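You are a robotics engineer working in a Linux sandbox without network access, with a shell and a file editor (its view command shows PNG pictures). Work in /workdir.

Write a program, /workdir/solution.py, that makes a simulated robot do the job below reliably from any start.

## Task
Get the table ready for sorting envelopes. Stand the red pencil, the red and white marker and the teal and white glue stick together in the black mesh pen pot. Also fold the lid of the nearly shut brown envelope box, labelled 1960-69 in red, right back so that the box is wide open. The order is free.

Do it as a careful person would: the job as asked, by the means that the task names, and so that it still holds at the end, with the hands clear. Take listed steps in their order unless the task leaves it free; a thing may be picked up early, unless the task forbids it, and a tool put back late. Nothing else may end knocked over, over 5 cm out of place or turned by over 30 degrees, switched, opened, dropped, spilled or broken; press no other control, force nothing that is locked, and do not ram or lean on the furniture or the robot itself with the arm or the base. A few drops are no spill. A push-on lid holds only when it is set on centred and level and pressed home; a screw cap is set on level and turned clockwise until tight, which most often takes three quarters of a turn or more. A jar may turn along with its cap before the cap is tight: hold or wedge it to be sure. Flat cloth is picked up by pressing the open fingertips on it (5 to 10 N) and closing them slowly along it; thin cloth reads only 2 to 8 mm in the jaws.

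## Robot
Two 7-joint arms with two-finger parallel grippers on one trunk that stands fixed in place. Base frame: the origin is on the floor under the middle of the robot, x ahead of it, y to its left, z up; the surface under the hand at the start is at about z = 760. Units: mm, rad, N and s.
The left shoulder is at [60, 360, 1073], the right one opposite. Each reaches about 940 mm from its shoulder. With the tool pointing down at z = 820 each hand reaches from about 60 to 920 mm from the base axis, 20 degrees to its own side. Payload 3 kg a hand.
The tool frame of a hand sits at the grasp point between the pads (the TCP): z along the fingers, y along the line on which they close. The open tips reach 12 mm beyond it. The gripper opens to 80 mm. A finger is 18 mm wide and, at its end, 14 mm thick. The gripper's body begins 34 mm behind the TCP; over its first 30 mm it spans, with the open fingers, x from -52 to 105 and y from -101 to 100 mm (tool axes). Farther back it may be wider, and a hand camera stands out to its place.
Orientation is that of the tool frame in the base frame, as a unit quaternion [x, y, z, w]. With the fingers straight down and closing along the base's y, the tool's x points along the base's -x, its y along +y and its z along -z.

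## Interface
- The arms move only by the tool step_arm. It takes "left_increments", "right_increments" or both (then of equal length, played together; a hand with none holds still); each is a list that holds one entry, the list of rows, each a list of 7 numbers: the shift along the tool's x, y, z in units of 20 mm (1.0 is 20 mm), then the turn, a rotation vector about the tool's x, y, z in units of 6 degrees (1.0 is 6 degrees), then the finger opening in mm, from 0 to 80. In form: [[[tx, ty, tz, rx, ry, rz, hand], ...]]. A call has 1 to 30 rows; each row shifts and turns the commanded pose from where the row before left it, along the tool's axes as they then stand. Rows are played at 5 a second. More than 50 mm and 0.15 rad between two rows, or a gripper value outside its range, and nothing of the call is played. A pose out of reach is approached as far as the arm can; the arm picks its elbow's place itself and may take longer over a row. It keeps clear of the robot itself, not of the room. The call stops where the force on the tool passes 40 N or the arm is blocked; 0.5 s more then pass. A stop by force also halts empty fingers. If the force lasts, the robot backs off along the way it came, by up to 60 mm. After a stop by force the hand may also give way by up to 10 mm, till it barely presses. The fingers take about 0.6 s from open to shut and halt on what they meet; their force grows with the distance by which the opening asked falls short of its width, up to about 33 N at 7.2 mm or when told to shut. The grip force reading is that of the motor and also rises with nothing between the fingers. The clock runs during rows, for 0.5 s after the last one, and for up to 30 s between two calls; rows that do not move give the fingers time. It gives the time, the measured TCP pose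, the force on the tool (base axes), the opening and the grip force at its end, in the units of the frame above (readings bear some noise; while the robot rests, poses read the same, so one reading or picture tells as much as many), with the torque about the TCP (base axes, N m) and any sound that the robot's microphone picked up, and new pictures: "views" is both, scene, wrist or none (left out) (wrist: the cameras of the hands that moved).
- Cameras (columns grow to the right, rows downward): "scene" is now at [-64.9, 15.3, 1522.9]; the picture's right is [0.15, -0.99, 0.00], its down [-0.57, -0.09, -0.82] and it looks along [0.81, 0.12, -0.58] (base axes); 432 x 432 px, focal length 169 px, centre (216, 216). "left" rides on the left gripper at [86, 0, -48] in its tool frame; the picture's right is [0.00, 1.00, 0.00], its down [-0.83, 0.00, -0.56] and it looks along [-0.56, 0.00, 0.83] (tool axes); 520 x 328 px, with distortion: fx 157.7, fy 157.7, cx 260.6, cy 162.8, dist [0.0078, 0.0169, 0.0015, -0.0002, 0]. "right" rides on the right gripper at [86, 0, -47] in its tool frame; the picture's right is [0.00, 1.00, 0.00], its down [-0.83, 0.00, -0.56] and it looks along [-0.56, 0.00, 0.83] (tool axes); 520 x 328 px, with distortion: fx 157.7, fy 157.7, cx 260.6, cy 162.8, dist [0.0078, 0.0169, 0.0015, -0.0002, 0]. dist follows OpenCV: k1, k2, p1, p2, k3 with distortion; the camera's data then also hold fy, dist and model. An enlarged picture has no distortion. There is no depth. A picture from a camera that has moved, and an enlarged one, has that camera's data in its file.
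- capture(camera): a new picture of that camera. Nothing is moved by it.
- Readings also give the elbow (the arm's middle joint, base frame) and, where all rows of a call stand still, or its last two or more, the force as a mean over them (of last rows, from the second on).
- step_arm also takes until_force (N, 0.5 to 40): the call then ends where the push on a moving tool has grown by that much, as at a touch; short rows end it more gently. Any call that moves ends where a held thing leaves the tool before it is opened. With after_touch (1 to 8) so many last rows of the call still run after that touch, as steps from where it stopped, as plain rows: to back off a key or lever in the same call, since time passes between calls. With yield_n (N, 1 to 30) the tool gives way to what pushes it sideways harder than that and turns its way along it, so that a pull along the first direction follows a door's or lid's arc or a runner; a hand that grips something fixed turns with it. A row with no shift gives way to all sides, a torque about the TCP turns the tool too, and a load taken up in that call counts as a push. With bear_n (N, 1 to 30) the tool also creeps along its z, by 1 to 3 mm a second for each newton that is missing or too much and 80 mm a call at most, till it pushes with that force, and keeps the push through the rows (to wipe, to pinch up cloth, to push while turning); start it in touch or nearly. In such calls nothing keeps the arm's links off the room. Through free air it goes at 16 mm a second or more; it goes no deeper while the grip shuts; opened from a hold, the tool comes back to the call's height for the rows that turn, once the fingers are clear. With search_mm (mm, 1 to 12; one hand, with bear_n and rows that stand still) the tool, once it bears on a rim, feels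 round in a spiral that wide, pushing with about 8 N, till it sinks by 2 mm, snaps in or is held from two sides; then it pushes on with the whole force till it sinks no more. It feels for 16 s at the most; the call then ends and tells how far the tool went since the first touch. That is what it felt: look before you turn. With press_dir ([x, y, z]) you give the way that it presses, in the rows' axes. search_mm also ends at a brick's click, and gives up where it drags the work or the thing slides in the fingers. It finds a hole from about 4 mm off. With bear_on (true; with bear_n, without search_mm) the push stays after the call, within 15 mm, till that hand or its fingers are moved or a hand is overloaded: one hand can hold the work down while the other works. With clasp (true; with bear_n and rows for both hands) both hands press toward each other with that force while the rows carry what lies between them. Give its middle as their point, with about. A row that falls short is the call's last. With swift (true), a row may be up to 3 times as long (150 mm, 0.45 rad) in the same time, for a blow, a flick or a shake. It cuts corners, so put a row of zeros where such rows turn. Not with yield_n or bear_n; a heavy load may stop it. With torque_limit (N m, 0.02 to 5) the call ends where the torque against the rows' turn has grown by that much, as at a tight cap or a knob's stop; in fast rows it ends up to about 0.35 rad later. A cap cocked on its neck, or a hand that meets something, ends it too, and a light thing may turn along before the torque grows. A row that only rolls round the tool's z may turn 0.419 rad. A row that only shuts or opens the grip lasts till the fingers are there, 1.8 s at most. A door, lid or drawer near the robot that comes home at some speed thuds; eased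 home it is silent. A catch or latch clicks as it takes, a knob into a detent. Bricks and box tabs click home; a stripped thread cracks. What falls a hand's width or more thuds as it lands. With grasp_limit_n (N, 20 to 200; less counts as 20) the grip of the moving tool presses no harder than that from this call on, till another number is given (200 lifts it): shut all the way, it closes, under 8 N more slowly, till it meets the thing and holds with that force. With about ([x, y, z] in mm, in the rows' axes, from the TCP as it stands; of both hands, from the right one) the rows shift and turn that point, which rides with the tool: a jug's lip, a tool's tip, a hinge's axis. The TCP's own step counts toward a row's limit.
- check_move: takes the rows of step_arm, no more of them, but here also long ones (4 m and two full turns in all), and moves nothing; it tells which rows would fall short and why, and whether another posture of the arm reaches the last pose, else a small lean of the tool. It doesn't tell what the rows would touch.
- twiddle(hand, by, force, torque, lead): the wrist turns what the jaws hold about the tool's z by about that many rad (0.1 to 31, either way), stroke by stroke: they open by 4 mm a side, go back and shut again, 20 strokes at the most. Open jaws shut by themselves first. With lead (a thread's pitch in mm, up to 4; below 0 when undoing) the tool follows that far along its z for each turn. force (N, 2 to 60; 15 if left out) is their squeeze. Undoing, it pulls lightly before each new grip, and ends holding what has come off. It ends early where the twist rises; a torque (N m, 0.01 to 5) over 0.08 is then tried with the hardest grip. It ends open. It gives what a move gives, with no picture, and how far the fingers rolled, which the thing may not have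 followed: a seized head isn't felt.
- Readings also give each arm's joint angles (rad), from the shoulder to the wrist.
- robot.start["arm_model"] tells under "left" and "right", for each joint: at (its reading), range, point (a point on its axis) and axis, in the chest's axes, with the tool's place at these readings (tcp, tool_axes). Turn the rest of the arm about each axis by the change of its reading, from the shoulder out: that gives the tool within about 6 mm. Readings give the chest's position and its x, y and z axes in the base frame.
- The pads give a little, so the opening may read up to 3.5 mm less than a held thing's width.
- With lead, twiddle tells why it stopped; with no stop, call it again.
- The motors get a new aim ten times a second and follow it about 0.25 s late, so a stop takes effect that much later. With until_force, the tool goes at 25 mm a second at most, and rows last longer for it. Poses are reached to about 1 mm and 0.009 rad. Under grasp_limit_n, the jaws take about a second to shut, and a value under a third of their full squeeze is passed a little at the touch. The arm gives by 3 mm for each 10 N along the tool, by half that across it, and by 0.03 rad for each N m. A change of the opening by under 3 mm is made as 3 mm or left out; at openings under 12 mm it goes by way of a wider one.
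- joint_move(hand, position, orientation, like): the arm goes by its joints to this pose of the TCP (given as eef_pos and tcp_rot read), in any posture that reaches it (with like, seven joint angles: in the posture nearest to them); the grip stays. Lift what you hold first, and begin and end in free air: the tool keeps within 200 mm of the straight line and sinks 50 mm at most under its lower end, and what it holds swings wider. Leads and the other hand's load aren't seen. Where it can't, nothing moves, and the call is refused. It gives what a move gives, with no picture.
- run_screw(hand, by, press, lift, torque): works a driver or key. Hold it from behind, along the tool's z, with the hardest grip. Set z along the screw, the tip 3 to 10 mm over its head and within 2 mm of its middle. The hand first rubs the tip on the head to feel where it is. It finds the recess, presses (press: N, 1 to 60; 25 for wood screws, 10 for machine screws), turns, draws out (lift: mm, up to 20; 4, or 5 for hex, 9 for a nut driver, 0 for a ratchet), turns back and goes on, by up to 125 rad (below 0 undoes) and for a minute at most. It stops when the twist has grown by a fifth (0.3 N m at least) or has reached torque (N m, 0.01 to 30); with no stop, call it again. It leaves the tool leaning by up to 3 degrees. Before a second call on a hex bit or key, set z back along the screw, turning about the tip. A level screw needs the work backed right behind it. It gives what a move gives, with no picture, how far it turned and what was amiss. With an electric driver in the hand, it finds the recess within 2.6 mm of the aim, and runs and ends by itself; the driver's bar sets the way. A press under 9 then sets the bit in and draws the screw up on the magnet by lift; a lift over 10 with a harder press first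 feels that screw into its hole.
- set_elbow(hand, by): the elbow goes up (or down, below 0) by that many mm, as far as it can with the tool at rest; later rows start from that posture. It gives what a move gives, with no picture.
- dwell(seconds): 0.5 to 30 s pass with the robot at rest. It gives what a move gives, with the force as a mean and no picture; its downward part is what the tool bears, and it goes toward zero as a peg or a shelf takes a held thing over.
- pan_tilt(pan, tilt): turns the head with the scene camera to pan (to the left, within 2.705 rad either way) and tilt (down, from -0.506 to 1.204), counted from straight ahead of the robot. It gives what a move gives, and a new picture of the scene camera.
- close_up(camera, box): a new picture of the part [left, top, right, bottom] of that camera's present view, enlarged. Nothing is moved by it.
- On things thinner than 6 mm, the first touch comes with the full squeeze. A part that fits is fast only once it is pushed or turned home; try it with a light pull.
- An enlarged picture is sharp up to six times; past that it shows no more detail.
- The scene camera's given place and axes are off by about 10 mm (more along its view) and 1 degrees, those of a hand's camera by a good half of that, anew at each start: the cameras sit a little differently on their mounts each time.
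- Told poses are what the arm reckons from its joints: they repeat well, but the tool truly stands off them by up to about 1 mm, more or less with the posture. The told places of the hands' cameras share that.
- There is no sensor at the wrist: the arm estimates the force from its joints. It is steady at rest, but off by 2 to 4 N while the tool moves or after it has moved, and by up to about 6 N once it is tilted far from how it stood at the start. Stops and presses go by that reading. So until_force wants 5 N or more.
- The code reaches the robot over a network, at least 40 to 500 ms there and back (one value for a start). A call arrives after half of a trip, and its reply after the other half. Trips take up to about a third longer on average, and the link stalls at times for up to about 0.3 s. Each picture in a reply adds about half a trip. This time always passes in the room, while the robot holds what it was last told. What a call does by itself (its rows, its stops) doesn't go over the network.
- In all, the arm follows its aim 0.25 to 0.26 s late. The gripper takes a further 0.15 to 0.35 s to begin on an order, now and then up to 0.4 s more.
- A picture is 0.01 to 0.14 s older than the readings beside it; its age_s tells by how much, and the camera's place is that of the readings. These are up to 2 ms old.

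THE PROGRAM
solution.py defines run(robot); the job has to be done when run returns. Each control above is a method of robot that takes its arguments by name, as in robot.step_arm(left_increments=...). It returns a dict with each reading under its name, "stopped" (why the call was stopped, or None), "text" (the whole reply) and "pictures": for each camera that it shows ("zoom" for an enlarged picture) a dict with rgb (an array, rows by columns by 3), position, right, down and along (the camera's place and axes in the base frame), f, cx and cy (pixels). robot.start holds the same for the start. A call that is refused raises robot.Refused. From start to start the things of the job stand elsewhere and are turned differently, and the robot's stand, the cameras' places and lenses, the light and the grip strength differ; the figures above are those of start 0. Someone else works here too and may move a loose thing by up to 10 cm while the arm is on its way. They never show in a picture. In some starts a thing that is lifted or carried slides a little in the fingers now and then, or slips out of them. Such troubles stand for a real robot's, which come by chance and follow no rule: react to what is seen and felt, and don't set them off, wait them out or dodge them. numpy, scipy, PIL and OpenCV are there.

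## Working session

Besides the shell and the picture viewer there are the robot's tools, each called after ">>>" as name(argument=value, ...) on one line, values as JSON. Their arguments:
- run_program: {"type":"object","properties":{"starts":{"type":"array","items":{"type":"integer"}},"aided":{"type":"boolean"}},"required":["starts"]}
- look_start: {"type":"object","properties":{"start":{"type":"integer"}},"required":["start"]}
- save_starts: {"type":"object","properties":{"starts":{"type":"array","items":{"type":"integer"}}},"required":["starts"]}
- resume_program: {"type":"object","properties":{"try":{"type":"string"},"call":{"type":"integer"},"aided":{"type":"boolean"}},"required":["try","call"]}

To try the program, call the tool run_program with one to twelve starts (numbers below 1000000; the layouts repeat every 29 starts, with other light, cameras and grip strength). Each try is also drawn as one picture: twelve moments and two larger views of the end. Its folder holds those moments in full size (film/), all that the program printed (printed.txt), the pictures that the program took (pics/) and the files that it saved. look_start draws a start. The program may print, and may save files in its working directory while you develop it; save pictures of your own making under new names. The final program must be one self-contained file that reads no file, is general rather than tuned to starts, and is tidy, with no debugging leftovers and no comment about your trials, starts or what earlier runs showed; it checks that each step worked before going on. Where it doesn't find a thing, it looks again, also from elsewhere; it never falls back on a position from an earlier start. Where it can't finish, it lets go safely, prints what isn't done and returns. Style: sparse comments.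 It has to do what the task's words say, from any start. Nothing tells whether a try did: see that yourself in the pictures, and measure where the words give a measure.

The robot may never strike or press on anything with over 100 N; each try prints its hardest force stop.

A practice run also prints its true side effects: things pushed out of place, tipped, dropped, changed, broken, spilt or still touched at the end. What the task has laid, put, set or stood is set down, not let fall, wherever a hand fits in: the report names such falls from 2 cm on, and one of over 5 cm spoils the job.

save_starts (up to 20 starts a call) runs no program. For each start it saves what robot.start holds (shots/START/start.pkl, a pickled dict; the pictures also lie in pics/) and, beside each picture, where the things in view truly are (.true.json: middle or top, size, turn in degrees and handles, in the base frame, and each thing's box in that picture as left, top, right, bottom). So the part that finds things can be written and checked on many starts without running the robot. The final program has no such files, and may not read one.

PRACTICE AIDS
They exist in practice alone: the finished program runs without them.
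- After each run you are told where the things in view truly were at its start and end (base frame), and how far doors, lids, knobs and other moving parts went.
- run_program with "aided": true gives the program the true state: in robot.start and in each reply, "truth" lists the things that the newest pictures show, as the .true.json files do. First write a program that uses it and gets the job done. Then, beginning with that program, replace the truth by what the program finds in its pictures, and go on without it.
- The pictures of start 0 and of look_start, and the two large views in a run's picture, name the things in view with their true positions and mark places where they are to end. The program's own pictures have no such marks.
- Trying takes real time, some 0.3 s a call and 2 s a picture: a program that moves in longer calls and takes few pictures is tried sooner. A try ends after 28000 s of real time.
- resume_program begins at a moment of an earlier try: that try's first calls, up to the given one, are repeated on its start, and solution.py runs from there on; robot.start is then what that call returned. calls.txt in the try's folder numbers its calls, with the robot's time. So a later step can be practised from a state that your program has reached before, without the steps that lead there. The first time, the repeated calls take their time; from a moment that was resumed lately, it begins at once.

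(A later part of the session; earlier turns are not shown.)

>>> run_program(starts=[40,41,42,43,44,45,46,47,48,49,50,51], aided=true)

```text
start 40: the program ran to its end; ended at 364 s after 182 calls; force stops 0; side effects: none; picture: runs/019_start40/film.png
truly, at the start (base frame, mm): glue stick middle [372.0, 192.0, 808.0], turned -170.0 degrees; pen pot middle [527.0, -438.0, 809.0], turned 85.0 degrees; marker pen middle [387.0, -86.0, 769.0], turned 102.0 degrees; pencil middle [419.0, 171.0, 764.0], turned 83.0 degrees; sixties envelope box lid middle [889.0, 35.0, 907.0], turned to 18.2 degrees (shut 0.0, open 178.0); first-day cover stack middle [702.0, 372.0, 820.0], turned -91.0 degrees; first-day cover stack middle [715.0, 372.0, 820.0], turned -91.0 degrees; first-day cover stack middle [729.0, 372.0, 820.0], turned -91.0 degrees; first-day cover stack middle [742.0, 371.0, 820.0], turned -91.0 degrees; first-day cover stack middle [755.0, 371.0, 820.0], turned -91.0 degrees; first-day cover stack middle [770.0, 371.0, 820.0], turned -91.0 degrees; first-day cover stack middle [784.0, 371.0, 820.0], turned -91.0 degrees; first-day cover stack middle [795.0, 371.0, 820.0], turned -91.0 degrees; first-day cover stack middle [807.0, 371.0, 820.0], turned -91.0 degrees
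truly, at the end (base frame, mm): glue stick middle [515.0, -419.0, 813.0], turned 136.0 degrees; pen pot middle [527.0, -437.0, 809.0], turned 85.0 degrees; marker pen middle [512.0, -440.0, 830.0], turned 156.0 degrees; pencil middle [537.0, -450.0, 835.0], turned 100.0 degrees; sixties envelope box lid middle [890.0, 254.0, 894.0], turned to 180.1 degrees (shut 0.0, open 178.0)
truly, parts that move: sixties envelope box lid turns from 0 (shut) to 178 (open) degrees: 18.2 at the start, 18.2 to 180.1 on the way, 180.1 at the end; seventies envelope box lid turns from 0 (shut) to 178 (open) degrees: 212 at the start, 212 to 212 on the way, 212 at the end
[46] glue r [374. 191.] 0 
[58] slid [0, 15]
[98] mark r [376. -42.] 44 
[129] penc r [411. 110.] 44 
the right arm: stopped in row 14 (right hand): the held thing left the tool
[143] setdown
[153] penc r [517. -31.] 44 
Done.
real 375 cpu 13 calls 182

start 41: the program ran to its end; ended at 686 s after 380 calls; force stops 0; side effects: none; picture: runs/019_start41/film.png
truly, at the start (base frame, mm): glue stick middle [375.0, 351.0, 808.0], turned 149.0 degrees; pen pot middle [296.0, 6.0, 809.0], turned -145.0 degrees; marker pen middle [507.0, -19.0, 769.0], turned -75.0 degrees; pencil middle [474.0, 185.0, 764.0], turned 51.0 degrees; sixties envelope box lid middle [789.0, 85.0, 907.0], turned to 18.2 degrees (shut 0.0, open 178.0)
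truly, at the end (base frame, mm): glue stick middle [282.0, 5.0, 812.0], turned 148.0 degrees; pen pot middle [296.0, 6.0, 809.0], turned -145.0 degrees; marker pen middle [319.0, 7.0, 831.0], turned 145.0 degrees; pencil middle [302.0, 36.0, 849.0], turned -93.0 degrees; sixties envelope box lid middle [790.0, 304.0, 894.0], turned to 180.1 degrees (shut 0.0, open 178.0)
truly, parts that move: sixties envelope box lid turns from 0 (shut) to 178 (open) degrees: 18.2 at the start, 18.2 to 180.1 on the way, 180.1 at the end; seventies envelope box lid turns from 0 (shut) to 178 (open) degrees: 212 at the start, 212 to 212 on the way, 212 at the end
[48] glue r [375. 352.] 0 
[102] mark r [495.  27.] 44 
[110] no grasp
[110] pushclear-marker
[124] mark l [487. -37.] 0 relay
[134] setdown
[135] slid [3, 0]
[148] mark l [473. -16.] 44 
the left arm: stopped in row 7 (left hand): the held thing left the tool
[160] setdown
[170] mark l [457. -99.] 44 
the left arm: stopped in row 13 (left hand): the held thing left the tool
[182] setdown
[192] mark l [449. -31.] 44 
[226] penc l [436. 138.] 26 
[239] slid [-13, -6]
the left arm: stopped in row 5 (left hand): the held thing left the tool
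[240] setdown
[250] penc l [386. 101.] 44 
the left arm: stopped in row 20 (left hand): the held thing left the tool
[262] setdown
[272] penc r [446. 107.] 0 relay
[284] setdown
the right arm: stopped in row 13 (right hand): the held thing left the tool
[287] setdown
[297] penc r [457.  23.] 0 relay
[309] setdown
[323] penc r [ 472. -142.] 35 
the right arm: stopped in row 7 (right hand): the held thing left the tool
[335] setdown
[347] penc l [474. -29.] 44 
Done.
real 671 cpu 24 calls 380

start 42: the program ran to its end; ended at 273 s after 164 calls; force stops 0; side effects: none; picture: runs/019_start42/film.png
truly, at the start (base frame, mm): glue stick middle [442.0, 298.0, 808.0], turned 160.0 degrees; pen pot middle [527.0, -59.0, 809.0], turned 175.0 degrees; marker pen middle [440.0, -50.0, 769.0], turned -90.0 degrees; pencil middle [383.0, 35.0, 764.0], turned -86.0 degrees; sixties envelope box lid middle [889.0, 35.0, 907.0], turned to 18.2 degrees (shut 0.0, open 178.0); first-day cover stack middle [702.0, 372.0, 820.0], turned -91.0 degrees; first-day cover stack middle [715.0, 372.0, 820.0], turned -91.0 degrees; first-day cover stack middle [729.0, 372.0, 820.0], turned -91.0 degrees; first-day cover stack middle [742.0, 371.0, 820.0], turned -91.0 degrees
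truly, at the end (base frame, mm): glue stick middle [530.0, -80.0, 812.0], turned 161.0 degrees; pen pot middle [527.0, -59.0, 809.0], turned 175.0 degrees; marker pen middle [544.0, -49.0, 831.0], turned -109.0 degrees; pencil middle [500.0, -42.0, 849.0], turned -40.0 degrees; sixties envelope box lid middle [890.0, 254.0, 894.0], turned to 180.1 degrees (shut 0.0, open 178.0)
truly, parts that move: sixties envelope box lid turns from 0 (shut) to 178 (open) degrees: 18.2 at the start, 18.2 to 180.1 on the way, 180.1 at the end
[48] glue l [441. 301.] 0 
[102] mark l [441.  -0.] 44 
[136] penc r [379.  96.] 44 
Done.
real 313 cpu 12 calls 164

start 43: the program ran to its end; ended at 315 s after 168 calls; force stops 0; side effects: none; picture: runs/019_start43/film.png
truly, at the start (base frame, mm): glue stick middle [551.0, 115.0, 808.0], turned 102.0 degrees; pen pot middle [348.0, -92.0, 809.0], turned -178.0 degrees; marker pen middle [529.0, -43.0, 769.0], turned -90.0 degrees; pencil middle [358.0, 180.0, 764.0], turned -39.0 degrees; sixties envelope box lid middle [839.0, 35.0, 907.0], turned to 18.2 degrees (shut 0.0, open 178.0); first-day cover stack middle [652.0, 372.0, 820.0], turned -91.0 degrees
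truly, at the end (base frame, mm): glue stick middle [362.0, -102.0, 812.0], turned 102.0 degrees; pen pot middle [348.0, -93.0, 809.0], turned -179.0 degrees; marker pen middle [337.0, -78.0, 831.0], turned 124.0 degrees; pencil middle [322.0, -111.0, 850.0], turned -135.0 degrees; sixties envelope box lid middle [840.0, 254.0, 894.0], turned to 180.1 degrees (shut 0.0, open 178.0)
truly, parts that move: sixties envelope box lid turns from 0 (shut) to 178 (open) degrees: 18.2 at the start, 18.2 to 180.1 on the way, 180.1 at the end
[49] glue l [551. 114.] 0 
[105] mark r [529. -91.] 44 
[135] penc l [407. 140.] 44 
Done.
real 341 cpu 12 calls 168

start 44: the program ran to its end; ended at 306 s after 179 calls; force stops 0; side effects: none; picture: runs/019_start44/film.png
truly, at the start (base frame, mm): glue stick middle [395.0, 358.0, 808.0], turned 3.0 degrees; pen pot middle [576.0, -11.0, 809.0], turned -89.0 degrees; marker pen middle [341.0, -74.0, 769.0], turned 19.0 degrees; pencil middle [388.0, 159.0, 764.0], turned -85.0 degrees; sixties envelope box lid middle [839.0, 35.0, 907.0], turned to 18.2 degrees (shut 0.0, open 178.0)
truly, at the end (base frame, mm): glue stick middle [599.0, -7.0, 812.0], turned 169.0 degrees; pen pot middle [576.0, -11.0, 809.0], turned -89.0 degrees; marker pen middle [564.0, -11.0, 831.0], turned -61.0 degrees; pencil middle [583.0, -41.0, 850.0], turned -82.0 degrees; sixties envelope box lid middle [839.0, 253.0, 894.0], turned to 180.1 degrees (shut 0.0, open 178.0)
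truly, parts that move: sixties envelope box lid turns from 0 (shut) to 178 (open) degrees: 18.2 at the start, 18.2 to 180.1 on the way, 180.1 at the end
[48] glue l [394. 359.] -25 
[57] glue l [387. 357.] -25 
[62] glue l [396. 358.] -25 
[74] slid [0, 19]
[116] mark l [295. -88.] 44 
[151] penc l [393.  96.] 44 
Done.
real 343 cpu 13 calls 179

start 45: the program ran to its end; ended at 461 s after 264 calls; force stops 0; side effects: none; picture: runs/019_start45/film.png
truly, at the start (base frame, mm): glue stick middle [584.0, 248.0, 808.0], turned 117.0 degrees; pen pot middle [349.0, -34.0, 809.0], turned 100.0 degrees; marker pen middle [455.0, -7.0, 769.0], turned 97.0 degrees; pencil middle [466.0, 162.0, 764.0], turned -35.0 degrees; sixties envelope box lid middle [839.0, 35.0, 907.0], turned to 18.2 degrees (shut 0.0, open 178.0); first-day cover stack middle [695.0, -138.0, 820.0], turned -88.0 degrees; first-day cover stack middle [706.0, -138.0, 820.0], turned -88.0 degrees; first-day cover stack middle [720.0, -137.0, 820.0], turned -88.0 degrees; first-day cover stack middle [652.0, 372.0, 820.0], turned -91.0 degrees; first-day cover stack middle [736.0, -137.0, 820.0], turned -88.0 degrees; first-day cover stack middle [665.0, 372.0, 820.0], turned -91.0 degrees
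truly, at the end (base frame, mm): glue stick middle [324.0, -19.0, 812.0], turned 65.0 degrees; pen pot middle [338.0, -33.0, 809.0], turned 97.0 degrees; marker pen middle [355.0, -51.0, 832.0], turned 112.0 degrees; pencil middle [318.0, -56.0, 849.0], turned 50.0 degrees; sixties envelope box lid middle [839.0, 253.0, 894.0], turned to 180.1 degrees (shut 0.0, open 178.0)
truly, parts that move: sixties envelope box lid turns from 0 (shut) to 178 (open) degrees: 18.2 at the start, 18.2 to 180.1 on the way, 180.1 at the end
[48] glue l [584. 248.] 0 
[60] slid [12, 7]
the pen pot is not where it was
[66] setdown
[67] slid [-40, 13]
[70] slid [-11, 7]
[86] glue l [506. -94.] 44 
the left arm: stopped in row 13 (left hand): the held thing left the tool
[100] setdown
[110] glue r [ 487. -174.] 44 
[167] mark l [436. -66.] 44 
the left arm: stopped in row 6 (left hand): the held thing left the tool
[181] setdown
[191] mark r [479. -85.] 44 
[199] mark r [ 444. -149.] 44 
[232] penc r [397. 164.] 44 
Done.
real 491 cpu 18 calls 264

start 46: the program ran to its end; ended at 256 s after 155 calls; force stops 0; side effects: none; picture: runs/019_start46/film.png
truly, at the start (base frame, mm): glue stick middle [493.0, 81.0, 808.0], turned 51.0 degrees; pen pot middle [493.0, -237.0, 809.0], turned -83.0 degrees; marker pen middle [430.0, -28.0, 769.0], turned 128.0 degrees; pencil middle [574.0, -56.0, 764.0], turned 127.0 degrees; sixties envelope box lid middle [889.0, 35.0, 907.0], turned to 18.2 degrees (shut 0.0, open 178.0); first-day cover stack middle [702.0, 372.0, 820.0], turned -91.0 degrees; first-day cover stack middle [715.0, 372.0, 820.0], turned -91.0 degrees
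truly, at the end (base frame, mm): glue stick middle [479.0, -237.0, 812.0], turned 52.0 degrees; pen pot middle [493.0, -237.0, 809.0], turned -83.0 degrees; marker pen middle [514.0, -238.0, 831.0], turned 134.0 degrees; pencil middle [501.0, -268.0, 849.0], turned -79.0 degrees; sixties envelope box lid middle [890.0, 254.0, 894.0], turned to 180.1 degrees (shut 0.0, open 178.0)
truly, parts that move: sixties envelope box lid turns from 0 (shut) to 178 (open) degrees: 18.2 at the start, 18.2 to 180.1 on the way, 180.1 at the end
[46] glue r [493.  81.] 0 
[98] mark r [401.   7.] 44 
[127] penc r [537.  -7.] 44 
Done.
real 297 cpu 12 calls 155

start 47: the program ran to its end; ended at 319 s after 184 calls; force stops 0; side effects: none; picture: runs/019_start47/film.png
truly, at the start (base frame, mm): glue stick middle [355.0, 257.0, 808.0], turned 166.0 degrees; pen pot middle [518.0, -436.0, 809.0], turned -162.0 degrees; marker pen middle [472.0, -154.0, 769.0], turned 13.0 degrees; pencil middle [557.0, 111.0, 764.0], turned -46.0 degrees; sixties envelope box lid middle [889.0, -15.0, 907.0], turned to 18.2 degrees (shut 0.0, open 178.0)
truly, at the end (base frame, mm): glue stick middle [510.0, -412.0, 812.0], turned 139.0 degrees; pen pot middle [518.0, -434.0, 809.0], turned -160.0 degrees; marker pen middle [516.0, -456.0, 832.0], turned -106.0 degrees; pencil middle [547.0, -422.0, 849.0], turned -149.0 degrees; sixties envelope box lid middle [889.0, 203.0, 894.0], turned to 180.1 degrees (shut 0.0, open 178.0)
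truly, parts that move: sixties envelope box lid turns from 0 (shut) to 178 (open) degrees: 18.2 at the start, 18.2 to 180.1 on the way, 180.1 at the end; seventies envelope box lid turns from 0 (shut) to 178 (open) degrees: 212 at the start, 212 to 212 on the way, 212 at the end
[48] glue r [356. 256.] 0 
[62] slid [-5, 18]
[101] mark r [ 507. -151.] 44 
[132] penc r [515. 153.] 44 
the right arm: stopped in row 11 (right hand): the held thing left the tool
[146] setdown
[156] penc r [493.  77.] 44 
[169] slid [-16, -3]
Done.
real 345 cpu 13 calls 184

start 48: the program ran to its end; ended at 308 s after 168 calls; force stops 0; side effects: none; picture: runs/019_start48/film.png
truly, at the start (base frame, mm): glue stick middle [255.0, -35.0, 808.0], turned 176.0 degrees; pen pot middle [358.0, -325.0, 809.0], turned -73.0 degrees; marker pen middle [535.0, -135.0, 769.0], turned -178.0 degrees; pencil middle [490.0, 5.0, 764.0], turned -19.0 degrees; sixties envelope box lid middle [789.0, -15.0, 907.0], turned to 18.2 degrees (shut 0.0, open 178.0); first-day cover stack middle [645.0, -188.0, 820.0], turned -88.0 degrees; first-day cover stack middle [656.0, -188.0, 820.0], turned -88.0 degrees; first-day cover stack middle [670.0, -187.0, 820.0], turned -88.0 degrees; first-day cover stack middle [686.0, -187.0, 820.0], turned -88.0 degrees; first-day cover stack middle [699.0, -187.0, 820.0], turned -88.0 degrees; first-day cover stack middle [711.0, -186.0, 820.0], turned -88.0 degrees; first-day cover stack middle [725.0, -186.0, 820.0], turned -88.0 degrees
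truly, at the end (base frame, mm): glue stick middle [353.0, -313.0, 812.0], turned 176.0 degrees; pen pot middle [359.0, -325.0, 809.0], turned -73.0 degrees; marker pen middle [371.0, -347.0, 831.0], turned 152.0 degrees; pencil middle [390.0, -325.0, 849.0], turned 171.0 degrees; sixties envelope box lid middle [789.0, 204.0, 894.0], turned to 180.1 degrees (shut 0.0, open 178.0)
truly, parts that move: sixties envelope box lid turns from 0 (shut) to 178 (open) degrees: 18.2 at the start, 18.2 to 180.1 on the way, 180.1 at the end
[46] glue l [255. -35.] 0 
[102] mark r [ 487. -136.] 26 
[110] mark r [ 436. -162.] 26 
[124] slid [-4, 4]
[140] penc r [433.  25.] 44 
[153] slid [-2, -2]
Done.
real 332 cpu 12 calls 168

start 49: the program ran to its end; ended at 355 s after 195 calls; force stops 0; side effects: none; picture: runs/019_start49/film.png
truly, at the start (base frame, mm): glue stick middle [344.0, 311.0, 808.0], turned -84.0 degrees; pen pot middle [476.0, -301.0, 809.0], turned 78.0 degrees; marker pen middle [394.0, 18.0, 769.0], turned 72.0 degrees; pencil middle [572.0, -168.0, 764.0], turned 14.0 degrees; sixties envelope box lid middle [839.0, 35.0, 907.0], turned to 18.2 degrees (shut 0.0, open 178.0); first-day cover stack middle [652.0, 372.0, 820.0], turned -91.0 degrees; first-day cover stack middle [665.0, 372.0, 820.0], turned -91.0 degrees; first-day cover stack middle [679.0, 372.0, 820.0], turned -91.0 degrees; first-day cover stack middle [692.0, 371.0, 820.0], turned -91.0 degrees; first-day cover stack middle [705.0, 371.0, 820.0], turned -91.0 degrees; first-day cover stack middle [720.0, 371.0, 820.0], turned -91.0 degrees; first-day cover stack middle [734.0, 371.0, 820.0], turned -91.0 degrees; first-day cover stack middle [745.0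, 371.0, 820.0], turned -91.0 degrees; first-day cover stack middle [757.0, 371.0, 820.0], turned -91.0 degrees; first-day cover stack middle [695.0, -138.0, 820.0], turned -88.0 degrees; first-day cover stack middle [770.0, 371.0, 820.0], turned -91.0 degrees
truly, at the end (base frame, mm): glue stick middle [462.0, -303.0, 812.0], turned -157.0 degrees; pen pot middle [476.0, -302.0, 809.0], turned 78.0 degrees; marker pen middle [495.0, -299.0, 831.0], turned 138.0 degrees; pencil middle [482.0, -332.0, 849.0], turned 108.0 degrees; sixties envelope box lid middle [840.0, 254.0, 894.0], turned to 180.1 degrees (shut 0.0, open 178.0)
truly, parts that move: sixties envelope box lid turns from 0 (shut) to 178 (open) degrees: 18.2 at the start, 18.2 to 180.1 on the way, 180.1 at the end
[48] glue r [343. 311.] 0 
[102] mark r [406.  63.] 44 
[112] mark r [360.  27.] 44 
[142] penc r [ 539. -175.] 0 relay
[152] setdown
[166] penc r [442. -63.] 44 
Done.
real 382 cpu 13 calls 195

start 50: the program ran to its end; ended at 275 s after 164 calls; force stops 0; side effects: none; picture: runs/019_start50/film.png
truly, at the start (base frame, mm): glue stick middle [462.0, 209.0, 808.0], turned -90.0 degrees; pen pot middle [391.0, -230.0, 809.0], turned -5.0 degrees; marker pen middle [361.0, -30.0, 769.0], turned 98.0 degrees; pencil middle [532.0, 52.0, 764.0], turned 46.0 degrees; sixties envelope box lid middle [839.0, 85.0, 907.0], turned to 18.2 degrees (shut 0.0, open 178.0)
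truly, at the end (base frame, mm): glue stick middle [406.0, -226.0, 812.0], turned -149.0 degrees; pen pot middle [391.0, -230.0, 809.0], turned -5.0 degrees; marker pen middle [377.0, -227.0, 831.0], turned 168.0 degrees; pencil middle [391.0, -261.0, 849.0], turned 92.0 degrees; sixties envelope box lid middle [840.0, 304.0, 894.0], turned to 180.1 degrees (shut 0.0, open 178.0)
truly, parts that move: sixties envelope box lid turns from 0 (shut) to 178 (open) degrees: 18.2 at the start, 18.2 to 180.1 on the way, 180.1 at the end
[48] glue l [463. 210.] 0 
[102] mark r [355.  17.] 44 
[115] slid [-1, 2]
[131] penc l [492.   9.] 44 
   [132] joint_move refused: it found no way there; nothing moved
Done.
real 310 cpu 11 calls 164

start 51: the program ran to its end; ended at 271 s after 157 calls; force stops 0; side effects: none; picture: runs/019_start51/film.png
truly, at the start (base frame, mm): glue stick middle [330.0, 142.0, 808.0], turned -176.0 degrees; pen pot middle [402.0, -462.0, 809.0], turned -84.0 degrees; marker pen middle [392.0, -43.0, 769.0], turned -154.0 degrees; pencil middle [570.0, -185.0, 764.0], turned 22.0 degrees; sixties envelope box lid middle [839.0, -15.0, 907.0], turned to 18.2 degrees (shut 0.0, open 178.0)
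truly, at the end (base frame, mm): glue stick middle [419.0, -459.0, 812.0], turned 19.0 degrees; pen pot middle [403.0, -463.0, 809.0], turned -84.0 degrees; marker pen middle [388.0, -454.0, 831.0], turned 159.0 degrees; pencil middle [416.0, -475.0, 835.0], turned 168.0 degrees; sixties envelope box lid middle [839.0, 203.0, 894.0], turned to 180.1 degrees (shut 0.0, open 178.0)
truly, parts that move: sixties envelope box lid turns from 0 (shut) to 178 (open) degrees: 18.2 at the start, 18.2 to 180.1 on the way, 180.1 at the end
[46] glue r [331. 142.] 25 
[99] mark r [437. -23.] 44 
[129] penc r [ 515. -208.] 26 
Done.
real 314 cpu 10 calls 157
```

```bash
cd /workdir; cat build.sh; wc -l src/*.py; cat src/a_core.py
```

```text
#!/bin/bash
cd /workdir
case $1 in
 truth) cat src/a_core.py src/b_things.py src/c_view.py src/d_truth.py src/e_job.py src/dev.py src/z_dev.py > solution.py;;
 dev) cat src/a_core.py src/b_things.py src/c_view.py src/d_vision.py src/e_job.py src/dev.py src/z_dev.py > solution.py;;
 final) cat src/a_core.py src/b_things.py src/c_view.py src/d_vision.py src/e_job.py > solution.py;;
esac
python -c "import ast;ast.parse(open('solution.py').read())" && wc -l solution.py
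   244 src/a_core.py
   144 src/b_things.py
    60 src/base0.py
   104 src/c_view.py
    45 src/d_truth.py
   360 src/d_vision.py
    32 src/dev.py
    25 src/e1.py
    40 src/e2.py
    67 src/e3.py
    61 src/e4.py
   598 src/e_job.py
    36 src/kin0.py
    61 src/v1_calib.py
   166 src/v2_rods.py
    76 src/v3_pot.py
    57 src/v4_box.py
    31 src/z_dev.py
  2207 total
"""Stand the glue stick, marker and pencil in the pen pot and fold back the envelope box's lid."""
from contextlib import suppress
from dataclasses import dataclass
from functools import cached_property, partial
from itertools import combinations, product

import cv2
import numpy as np
from scipy import ndimage
from scipy.optimize import least_squares
from scipy.signal import fftconvolve
from scipy.spatial.transform import Rotation

X, Y, Z = np.eye(3)
TABLE = 760.0
SAFE_Z = 1060.0


class Trouble(Exception):
    """A step did not work out."""


class DeadEnd(Trouble):
    """Every way of doing a step was tried or ruled out."""


def unit(v):
    v = np.asarray(v, float)
    return v / np.linalg.norm(v, axis=-1, keepdims=True)


def norm(v):
    return np.linalg.norm(v, axis=-1)


def heading(angle):
    return np.stack([np.cos(angle), np.sin(angle), np.zeros_like(angle)], -1)


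def at_height(p, z):
    return np.asarray(p, float) * [1, 1, 0] + np.multiply.outer(z, Z)


def circle(step):
    """Angles all the way round, so many degrees apart."""
    return np.radians(np.arange(0, 360, step))


def segment_distance(points, start, end):
    span = end - start
    share = np.clip((points - start) @ span / max(span @ span, 1e-6), 0, 1)
    return norm(points - start - share[..., None] * span)


def frame(z, x):
    z = unit(z)
    x = unit(x - np.dot(x, z) * z)
    return np.column_stack([x, np.cross(z, x), z])


def turn(axis, angle):
    return Rotation.from_rotvec(unit(axis) * angle).as_matrix()


def rotvec(matrix):
    return Rotation.from_matrix(matrix).as_rotvec()


def slanted(azimuth, tilt):
    """Tool axes with the camera on the side of the azimuth; the fingers point down and, by the tilt, to that side."""
    angles = np.stack(np.broadcast_arrays(azimuth, -np.asarray(tilt)), -1)
    return Rotation.from_euler("ZY", angles).as_matrix() * [1, -1, -1]


def bearing(rot):
    """The azimuth and the tilt of slanted tool axes."""
    return np.arctan2(rot[..., 0, 1], -rot[..., 1, 1]), np.arctan2(rot[..., 2, 0], -rot[..., 2, 2])


# ---------------------------------------------------------------- arms

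class Chain:
    """Kinematics of one arm, for many postures at once."""

    def __init__(self, model, chest):
        self.zero = np.array(model["at"])
        self.low, self.high = np.array(model["range"]).T
        self.low[[2, 4, 5]], self.high[[2, 4]] = (-1.1, -2.4, -0.1), (1.1, 2.4)  # no twisted upper arm or flipped wrist
        self.point = np.array(model["point"]) + chest
        self.other_shoulder = [at_height(self.point[0] * [1, -1, 0], z) for z in (0, chest[2] + 30)]
        self.axis = unit(model["axis"])
        self.tcp = np.array(model["tcp"]) + chest
        self.tool = frame(model["tool_axes"][2], np.array(model["tool_axes"][0]))
        self.skew = np.array([np.cross(np.eye(3), a) for a in self.axis])

    def forward(self, q):
        """Tool places, tool axes, joint places and joint axes."""
        rot, shift = np.tile(np.eye(3), (len(q), 1, 1)), np.zeros((len(q), 3))
        points, axes = np.empty((2, len(q), 7, 3))
        for j, k in enumerate(self.skew):
            points[:, j], axes[:, j] = rot @ self.point[j] + shift, rot @ self.axis[j]
            a = (q[:, j] - self.zero[j])[:, None, None]
            rot = rot @ (np.eye(3) + np.sin(a) * k + (1 - np.cos(a)) * (k @ k))
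            shift = points[:, j] - rot @ self.point[j]
        return rot @ self.tcp + shift, rot @ self.tool, points, axes

    def inverse(self, pos, rot, q, steps=45):
        """Postures near q, and the least room they leave: below 0 where they miss or the elbow hangs."""
        for step in range(steps + 1):
            tcp, tool, points, axes = self.forward(q)
            miss = np.hstack([(pos - tcp) / 300, rotvec(rot @ tool.transpose(0, 2, 1))])
            room = np.minimum(q - self.low, self.high - q)
            if step == steps:
                good = (300 * norm(miss) < 1.5) & (points[:, 3, 2] > self.point[0, 2] + 80)
                free = (segment_distance(points[:, 5], *self.other_shoulder) - 243) / 100
                return q, np.where(good, np.min([room.min(1), 1.5 * (q[:, 3] - 0.55), free], 0), -1)
            jac_t = np.concatenate([np.cross(axes, tcp[:, None] - points) / 300, axes], 2)
            jac = jac_t.transpose(0, 2, 1)
            ease = 0.1 * np.sign(self.low + self.high - 2 * q) * np.exp(-room / 0.3) * (step < steps - 5)
            weighted = jac_t * np.clip((room - 0.05) / 0.15, 0.02, 1)[..., None]
            rest = miss[..., None] - jac @ ease[..., None]
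            dq = (weighted @ np.linalg.solve(jac @ weighted + 1e-3 * np.eye(6), rest))[..., 0] + ease
            dq *= np.minimum(1, 0.4 / (np.abs(dq).max(1, keepdims=True) + 1e-9))
            q = np.clip(q + dq, self.low + 0.05, self.high - 0.05)


class Arm:
    def __init__(self, robot, state, name):
        self.robot, self.state, self.name = robot, state, name
        self.side = 1 if name == "left" else -1
        self.chain = Chain(robot.start["arm_model"][name], np.array(state["chest position"]))
        self.opening = 80.0
        self.camera_error = np.zeros(6)
        self.kind = self.held = None

    @property
    def pos(self):
        return np.array(self.state[self.name + "_eef_pos"], float)

    @property
    def rot(self):
        return Rotation.from_quat(self.state[self.name + "_tcp_rot"]).as_matrix()

    @property
    def joints(self):
        return np.array(self.state[self.name + "_joint angles"], float)

    @property
    def gap(self):
        return self.state[self.name + "_finger_gap"]

    def across(self, pos):
        """How far, in tenths of a metre, the places lie beyond the middle part of the table, on the other arm's side."""
        return np.maximum(-self.side * pos[..., 1] - 100, 0) / 100

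    def postures(self, pos, rot):
        """For each pose the posture with the most room in its joints, and that room."""
        chain, rolls = self.chain, (-2.8, -0.8, 1.2)
        pos = np.repeat(np.broadcast_to(pos, (len(rot), 3)), len(rolls), 0)
        rot = np.repeat(rot, len(rolls), 0)
        wrist = pos - 207 * rot[:, :, 2] - chain.point[0]
        q = np.tile([0, 0.2, 0, 1.9, 0, 1.2, 0], (len(pos), 1))
        q[:, 0] = np.arctan2(wrist[:, 1], wrist[:, 0]) * chain.axis[0, 2]
        q[:, 6] = np.resize(rolls, len(q))
        q, room = chain.inverse(pos, rot, q)
        best = room.reshape(-1, len(rolls)).argmax(1) + np.arange(0, len(q), len(rolls))
        return q[best], room[best]

    def rows(self, way, mm, rad):
        pos, rot, rows = self.pos, self.rot, []
        for to_pos, to_rot in way:
            spin = rotvec(rot.T @ to_rot)
            n = int(max(norm(to_pos - pos) / mm, norm(spin) / rad)) + 1
            for _ in range(n):
                shift = rot.T @ (to_pos - pos) / n
                rows.append([*(shift / 20).tolist(), *(np.degrees(spin / n) / 6).tolist(), float(self.opening)])
                rot = rot @ Rotation.from_rotvec(spin / n).as_matrix()
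            pos = to_pos
        return rows

    def play(self, rows, **options):
        """Plays rows and tells why they were stopped, if they were."""
        for i in range(0, len(rows), 30):
            reply = self.robot.step_arm(**{self.name + "_increments": [rows[i:i + 30]]}, views="none", **options)
            self.state.update(reply)
            if reply["stopped"]:
                return reply["stopped"]
        return None

    def reaches(self, way):
        rows = self.rows(way, 400, 1.0)
        try:
            reply = self.robot.check_move(**{self.name + "_increments": [rows]})
        except self.robot.Refused:
            return False
        return "every row is in reach" in reply["text"]

    def move(self, way, mm=40, rad=0.12):
        stopped = self.play(self.rows(way, mm, rad))
        if stopped:
            raise Trouble(f"the {self.name} arm: {stopped.split(';')[0]}")
        pos, rot = way[-1]
        if norm(self.pos - pos) > 6 or norm(rotvec(self.rot.T @ rot)) > 0.06:
            raise Trouble(f"the {self.name} arm fell short")

    def feel(self, pos, rot, force=6.0, mm=5.0):
        """Moves slowly and tells whether a touch ended the move."""
        return bool(self.play(self.rows([(pos, rot)], mm, 0.04), until_force=force))

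    def settle(self, pos, rot, last):
        """Feels its way down to a pose, the last millimetres at a creep."""
        return self.feel(pos + last * Z, rot) or self.feel(pos, rot, mm=1.2)

    def grip(self, opening):
        self.opening = opening
        self.play([[0.0] * 6 + [float(opening)]] * 2)

    def rise(self, z=SAFE_Z):
        if self.pos[2] < z - 5:
            self.play(self.rows([(at_height(self.pos, z), self.rot)], 40, 0.12))

    def swing(self, pos, rot, q):
        for _ in range(3):
            with suppress(self.robot.Refused):
                return self.state.update(self.robot.joint_move(
                    hand=self.name, position=pos.tolist(), like=q.tolist(),
                    orientation=Rotation.from_matrix(rot).as_quat().tolist()))
        raise Trouble(f"the {self.name} arm found no way")

    def travel(self, pos, rot, height=SAFE_Z):
        """Up, across in a good posture, and down to the pose."""
        above = at_height(pos, max(pos[2], height))
        q, room = self.postures(pos, rot[None])
        if room[0] < 0:
            raise Trouble(f"out of the {self.name} arm's reach")
        q = self.chain.inverse(above, rot, q, 20)[0][0]
        self.rise(height)
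        self.swing(above, rot, q)
        self.move([(pos, rot)])

    def park(self):
        home = np.array([300.0, 680.0 * self.side, 1200.0])
        if norm(self.pos - home) > 20:
            self.travel(home, slanted(np.pi, 0))
```

```bash
cd /workdir; cat src/b_things.py src/c_view.py
```

```text
# ---------------------------------------------------------------- things

@dataclass(frozen=True)
class Kind:
    """A rod-shaped thing. Its tinted parts and its outline of (place, radius) count from its cap or point."""
    name: str
    length: float
    radius: float
    inset: float
    tint: int
    tinted: tuple
    outline: tuple


RED, TEAL, LIGHT = range(3)
GLUE = Kind("glue stick", 97, 12.4, 13, TEAL, ((0, 39),), ((0, 11.5), (2, 12.4), (39, 12.4), (41, 12)))
MARKER = Kind("marker", 135, 9, 20, RED, ((0, 46), (127, 135)), ((0, 8), (3, 9.2), (46, 9.2), (49, 8.3)))
PENCIL = Kind("pencil", 175, 3.8, 26, RED, ((15.5, 152), (166, 175)), ((0, 0.4), (15.5, 3.8)))
KINDS = (GLUE, MARKER, PENCIL)

POT = "pen pot"
POT_RADIUS, POT_INSIDE, POT_FLOOR, POT_RIM = 40.0, 36.0, TABLE + 4, TABLE + 98
LID_WIDTH, SKIRT_OUT, SKIRT_DEPTH, HINGE_Z, LID_AT_REST = 181.0, 189.0, 62.0, TABLE + 123, 18.2


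@dataclass
class Rod:
    head: np.ndarray
    tail: np.ndarray

    @property
    def middle(self):
        return (self.head + self.tail) / 2

    @property
    def axis(self):
        return unit(self.tail - self.head)

    @property
    def standing(self):
        return abs(self.axis[2]) > 0.7

    def moved(self, pos, rot):
        return Rod(pos + rot @ self.head, pos + rot @ self.tail)

    def seen_from(self, pos, rot):
        return Rod(rot.T @ (self.head - pos), rot.T @ (self.tail - pos))

    def apart(self, other):
        """How far their ends lie apart; lengthwise it counts half."""
        shifts = np.array([self.head - other.head, self.tail - other.tail])
        return norm(shifts - 0.5 * np.outer(shifts @ self.axis, self.axis)).max()

    def distance(self, points):
        """How far the points lie beside it, seen from above."""
        return segment_distance(points[..., :2], self.head[:2], self.tail[:2])


@dataclass
class Box:
    """The envelope box: the near end of its hinge, the hinge's heading and the lid's angle."""
    x: float
    y: float
    yaw: float
    angle: float

    def place(self, local):
        return np.array([self.x, self.y, 0]) + np.asarray(local, float) @ turn(Z, self.yaw).T

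    def local(self, points):
        return np.moveaxis((points - [self.x, self.y, 0]) @ turn(Z, self.yaw), -1, 0)

    def on_lid(self, back, out, up, angle=None):
        """A point that lies back along the hinge, out from it, and up from the lid's top."""
        a = np.radians(self.angle if angle is None else angle)
        return self.place([back, up * np.sin(a) - out * np.cos(a), HINGE_Z + out * np.sin(a) + up * np.cos(a)])


def hand_outline(opening):
    """Points on the fingers, the hand, its camera and the wrist, in the tool frame."""
    def grid(xs, ys, zs):
        return np.stack(np.meshgrid(xs, ys, zs), -1).reshape(-1, 3)

    across, ring = np.linspace(-101, 101, 17), heading(circle(22.5))
    fingers = [grid([-9, 0, 9], np.outer([1, -1], [opening / 2, opening / 2 + thick]), [z])
               for z, thick in ((12, 14), (3, 14), (-5.5, 14), (-8, 17.5), (-13, 20), (-19, 23), (-28, 26))]
    return np.vstack([
        *fingers, grid([-20, 0, 20], across, [-34]), grid([-30, 30], across, [-65, -100]),
        grid([-52], [-17, 0, 17], [-45, -68, -90]), grid([72, 88, 105], [-16, 0, 16], [-33, -68]), [[52, 0, -75]],
        90 * ring - 118 * Z, 60 * ring - 170 * Z])


def placed(points, pos, rot):
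    """Points of the tool frame in the base frame, for each of many poses."""
    return pos[:, None] + points @ rot.transpose(0, 2, 1)


class Desk:
    """What is known of the table top. Its edges and the row of things at its back count from the box's hinge."""
    FRONT, LEFT = -362, 330
    BACK_ROW = ((-15, 135, 520, 190), (-1, -175, 0, 125), (24, -1300, -175, 190), (-90, -1300, -488, 45))

    def __init__(self):
        self.box = self.pot = self.taken = None
        self.rods, self.inside = {}, {}

    def blocks(self, points, without):
        """For each thing: how far the points lie beside it, and how high it is."""
        x, y, _ = self.box.local(points)
        lid = (-9, -5 if self.box.angle > 90 else -201, 195, 190)
        for front, right, left, height in (*self.BACK_ROW, lid) if self.box not in without else ():
            yield np.hypot(np.maximum(front - x, 0), y - np.clip(y, right, left)), TABLE + height
        for kind, rod in self.rods.items():
            if kind not in without:
                yield rod.distance(points) - kind.radius, TABLE + (kind.length if rod.standing else 2 * kind.radius)
        if self.pot is not None and POT not in without:
            yield norm((points - self.pot)[..., :2]) - POT_RADIUS, POT_RIM + 3
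        for kind, top in self.inside.items():
            yield Rod(top, top + (self.pot - top) / 4).distance(points) - kind.radius, top[2]

    def clearance(self, pos, rot, opening, without=()):
        """The hand's least distance from the things, for each pose."""
        points = placed(hand_outline(opening), pos, rot)
        return np.min([np.hypot(np.maximum(beside, 0), np.maximum(points[..., 2] - top, 0)).min(1)
                       for beside, top in self.blocks(points, without)], 0, initial=999)

    def ground(self, points, margin):
        """The height of what stands under the points, or within the margin beside them."""
        return np.max([np.where(beside <= margin, top, TABLE) for beside, top in self.blocks(points, ())], 0)

    def from_edge(self, points):
        x, y, _ = self.box.local(points)
        return np.minimum(x - self.FRONT, self.LEFT - y)

    def room(self, points, without=()):
        """How far the points lie from the things and from the table's edges."""
        return np.min([self.from_edge(points)] + [beside for beside, _ in self.blocks(points, without)], 0)

    def holds(self, points, margin):
        """Whether the points lie over the front part of the table, and not in the pot."""
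        outside = self.pot is None or norm((points - self.pot)[..., :2]) > POT_RADIUS - margin
        return outside & (self.from_edge(points) > -margin) & (self.box.local(points)[0] < 25 + margin)


# ---------------------------------------------------------------- cameras

class View:
    """A picture with its camera; the error is a shift and a turn along the camera's own axes."""

    def __init__(self, picture, error=np.zeros(6)):
        axes = frame(picture["along"], np.asarray(picture["right"], float))
        self.centre = picture["position"] + axes @ error[:3]
        self.axes = axes @ Rotation.from_rotvec(error[3:]).as_matrix()
        self.f, self.middle = picture["f"], np.array([picture["cx"], picture["cy"]])
        self.rgb = picture["rgb"]
        if picture.get("dist") is not None:
            lens = np.array([[self.f, 0, self.middle[0]], [0, picture["fy"], self.middle[1]], [0, 0, 1]])
            plain = lens.copy()
            plain[1, 1] = self.f
            self.rgb = cv2.undistort(self.rgb, lens, np.asarray(picture["dist"], float), None, plain)
        self.size = np.array(self.rgb.shape[1::-1])

    @cached_property
    def tints(self):
        """How red and how teal each pixel is, from 0 to 1, and the logarithm of how light."""
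        r, g, b = cv2.split(cv2.GaussianBlur(self.rgb.astype(np.float32), (0, 0), 0.6))
        red = (r - np.maximum(g, b) - 0.8 * np.maximum(g - b, 0)) / (r + 20)
        teal = (np.minimum(g, b) - r - 0.8 * np.abs(g - b)) / (g + 20)
        light = np.log(np.minimum(np.minimum(r, g), b) + 15)
        return cv2.merge([np.clip((red - 0.17) / 0.25, 0, 1), np.clip((teal - 0.1) / 0.22, 0, 1), light])

    def project(self, points):
        local = (points - self.centre) @ self.axes
        depth = local[..., 2:]
        return np.where(depth > 5, self.f * local[..., :2] / np.maximum(depth, 5) + self.middle, -1e4)

    def rays(self, pixels):
        flat = (np.asarray(pixels, float) - self.middle) / self.f
        return unit(np.concatenate([flat, np.ones_like(flat[..., :1])], -1) @ self.axes.T)

    def on_level(self, pixels, z):
        rays = self.rays(pixels)
        return self.centre + rays * (z - self.centre[2]) / np.minimum(rays[..., 2:], -1e-3)

    def sees(self, points):
        pixels = self.project(points)
        return ((pixels > 2) & (pixels < self.size - 2)).all(-1)

    def sample(self, image, points):
        """The image's values where the points show; nan where they don't."""
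        pixels = (self.project(points) - 0.5).astype(np.float32).reshape(-1, 2)
        rows = -(-len(pixels) // 1024)
        pixels = np.resize(pixels, (rows, 1024, 2))
        values = cv2.remap(image, pixels, None, cv2.INTER_LINEAR, borderValue=(np.nan,) * 4)
        return values.reshape(rows * 1024, -1)[:points[..., 0].size].reshape(points.shape[:-1] + image.shape[2:])


class Cameras:
    def __init__(self, robot, state, arms):
        self.robot, self.state = robot, state
        self.mounts = {}
        for arm in arms:
            view = View(robot.start["pictures"][arm.name])
            self.mounts[arm.name] = (view, arm.rot.T @ (view.centre - arm.pos), arm.rot.T @ view.axes)

    def tool_for(self, arm, eye, rot):
        """The tool's place that brings the hand's camera to the eye point."""
        return eye - rot @ self.mounts[arm.name][1]

    def wide(self, arm):
        return View(self.robot.capture(camera=arm.name)["pictures"][arm.name], arm.camera_error)

    def close(self, arm, points):
        """A picture by the hand's camera, enlarged around the points."""
        view, shift, axes = self.mounts[arm.name]
        view.centre, view.axes = arm.pos + arm.rot @ shift, arm.rot @ axes
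        pixels = np.clip(view.project(points), 0, view.size)
        low, high = pixels.min(0) - 12, pixels.max(0) + 12
        half = view.size * np.clip(((high - low) / view.size).max(), 0.2, 1) / 2
        middle = np.clip((low + high) / 2, half, view.size - half)
        reply = self.robot.close_up(camera=arm.name, box=[*(middle - half).tolist(), *(middle + half).tolist()])
        return View(reply["pictures"]["zoom"], arm.camera_error)

    def head(self, points, zoom):
        """A picture by the head's camera, pieced together from enlarged parts that cover the points."""
        aim = points.mean(0) - [-60, 0, 1510]
        reply = self.robot.pan_tilt(pan=float(np.arctan2(aim[1], aim[0])), tilt=float(np.arctan2(-aim[2], norm(aim[:2]))))
        self.state.update(reply)
        view = View(reply["pictures"]["scene"])
        pixels = np.clip(view.project(points), 0, view.size)
        side = view.size[0] * min(1, view.f / zoom)
        low = np.minimum(pixels.min(0), view.size - side)
        span = np.maximum(pixels.max(0) - low, side)
        scale = zoom / view.f
        whole = np.zeros((*np.round(span * scale).astype(int)[::-1], 3), np.uint8)
        middle = (view.middle - low) * scale
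        corners = [np.linspace(0, s - side, int(np.ceil((s - 3) / (side - 2)))) for s in span]
        for left in low[0] + corners[0]:
            for top in low[1] + corners[1]:
                part = self.robot.close_up(camera="scene", box=[float(v) for v in (left, top, left + side, top + side)])
                part = View(part["pictures"]["zoom"])
                k = zoom / part.f
                warp = np.column_stack([k * np.eye(2), middle - 0.5 - k * (part.middle - 0.5)])
                cv2.warpAffine(part.rgb, warp, whole.shape[1::-1], whole, borderMode=cv2.BORDER_TRANSPARENT)
        view.rgb, view.f, view.middle, view.size = whole, zoom, middle, np.array(whole.shape[1::-1])
        return view
```

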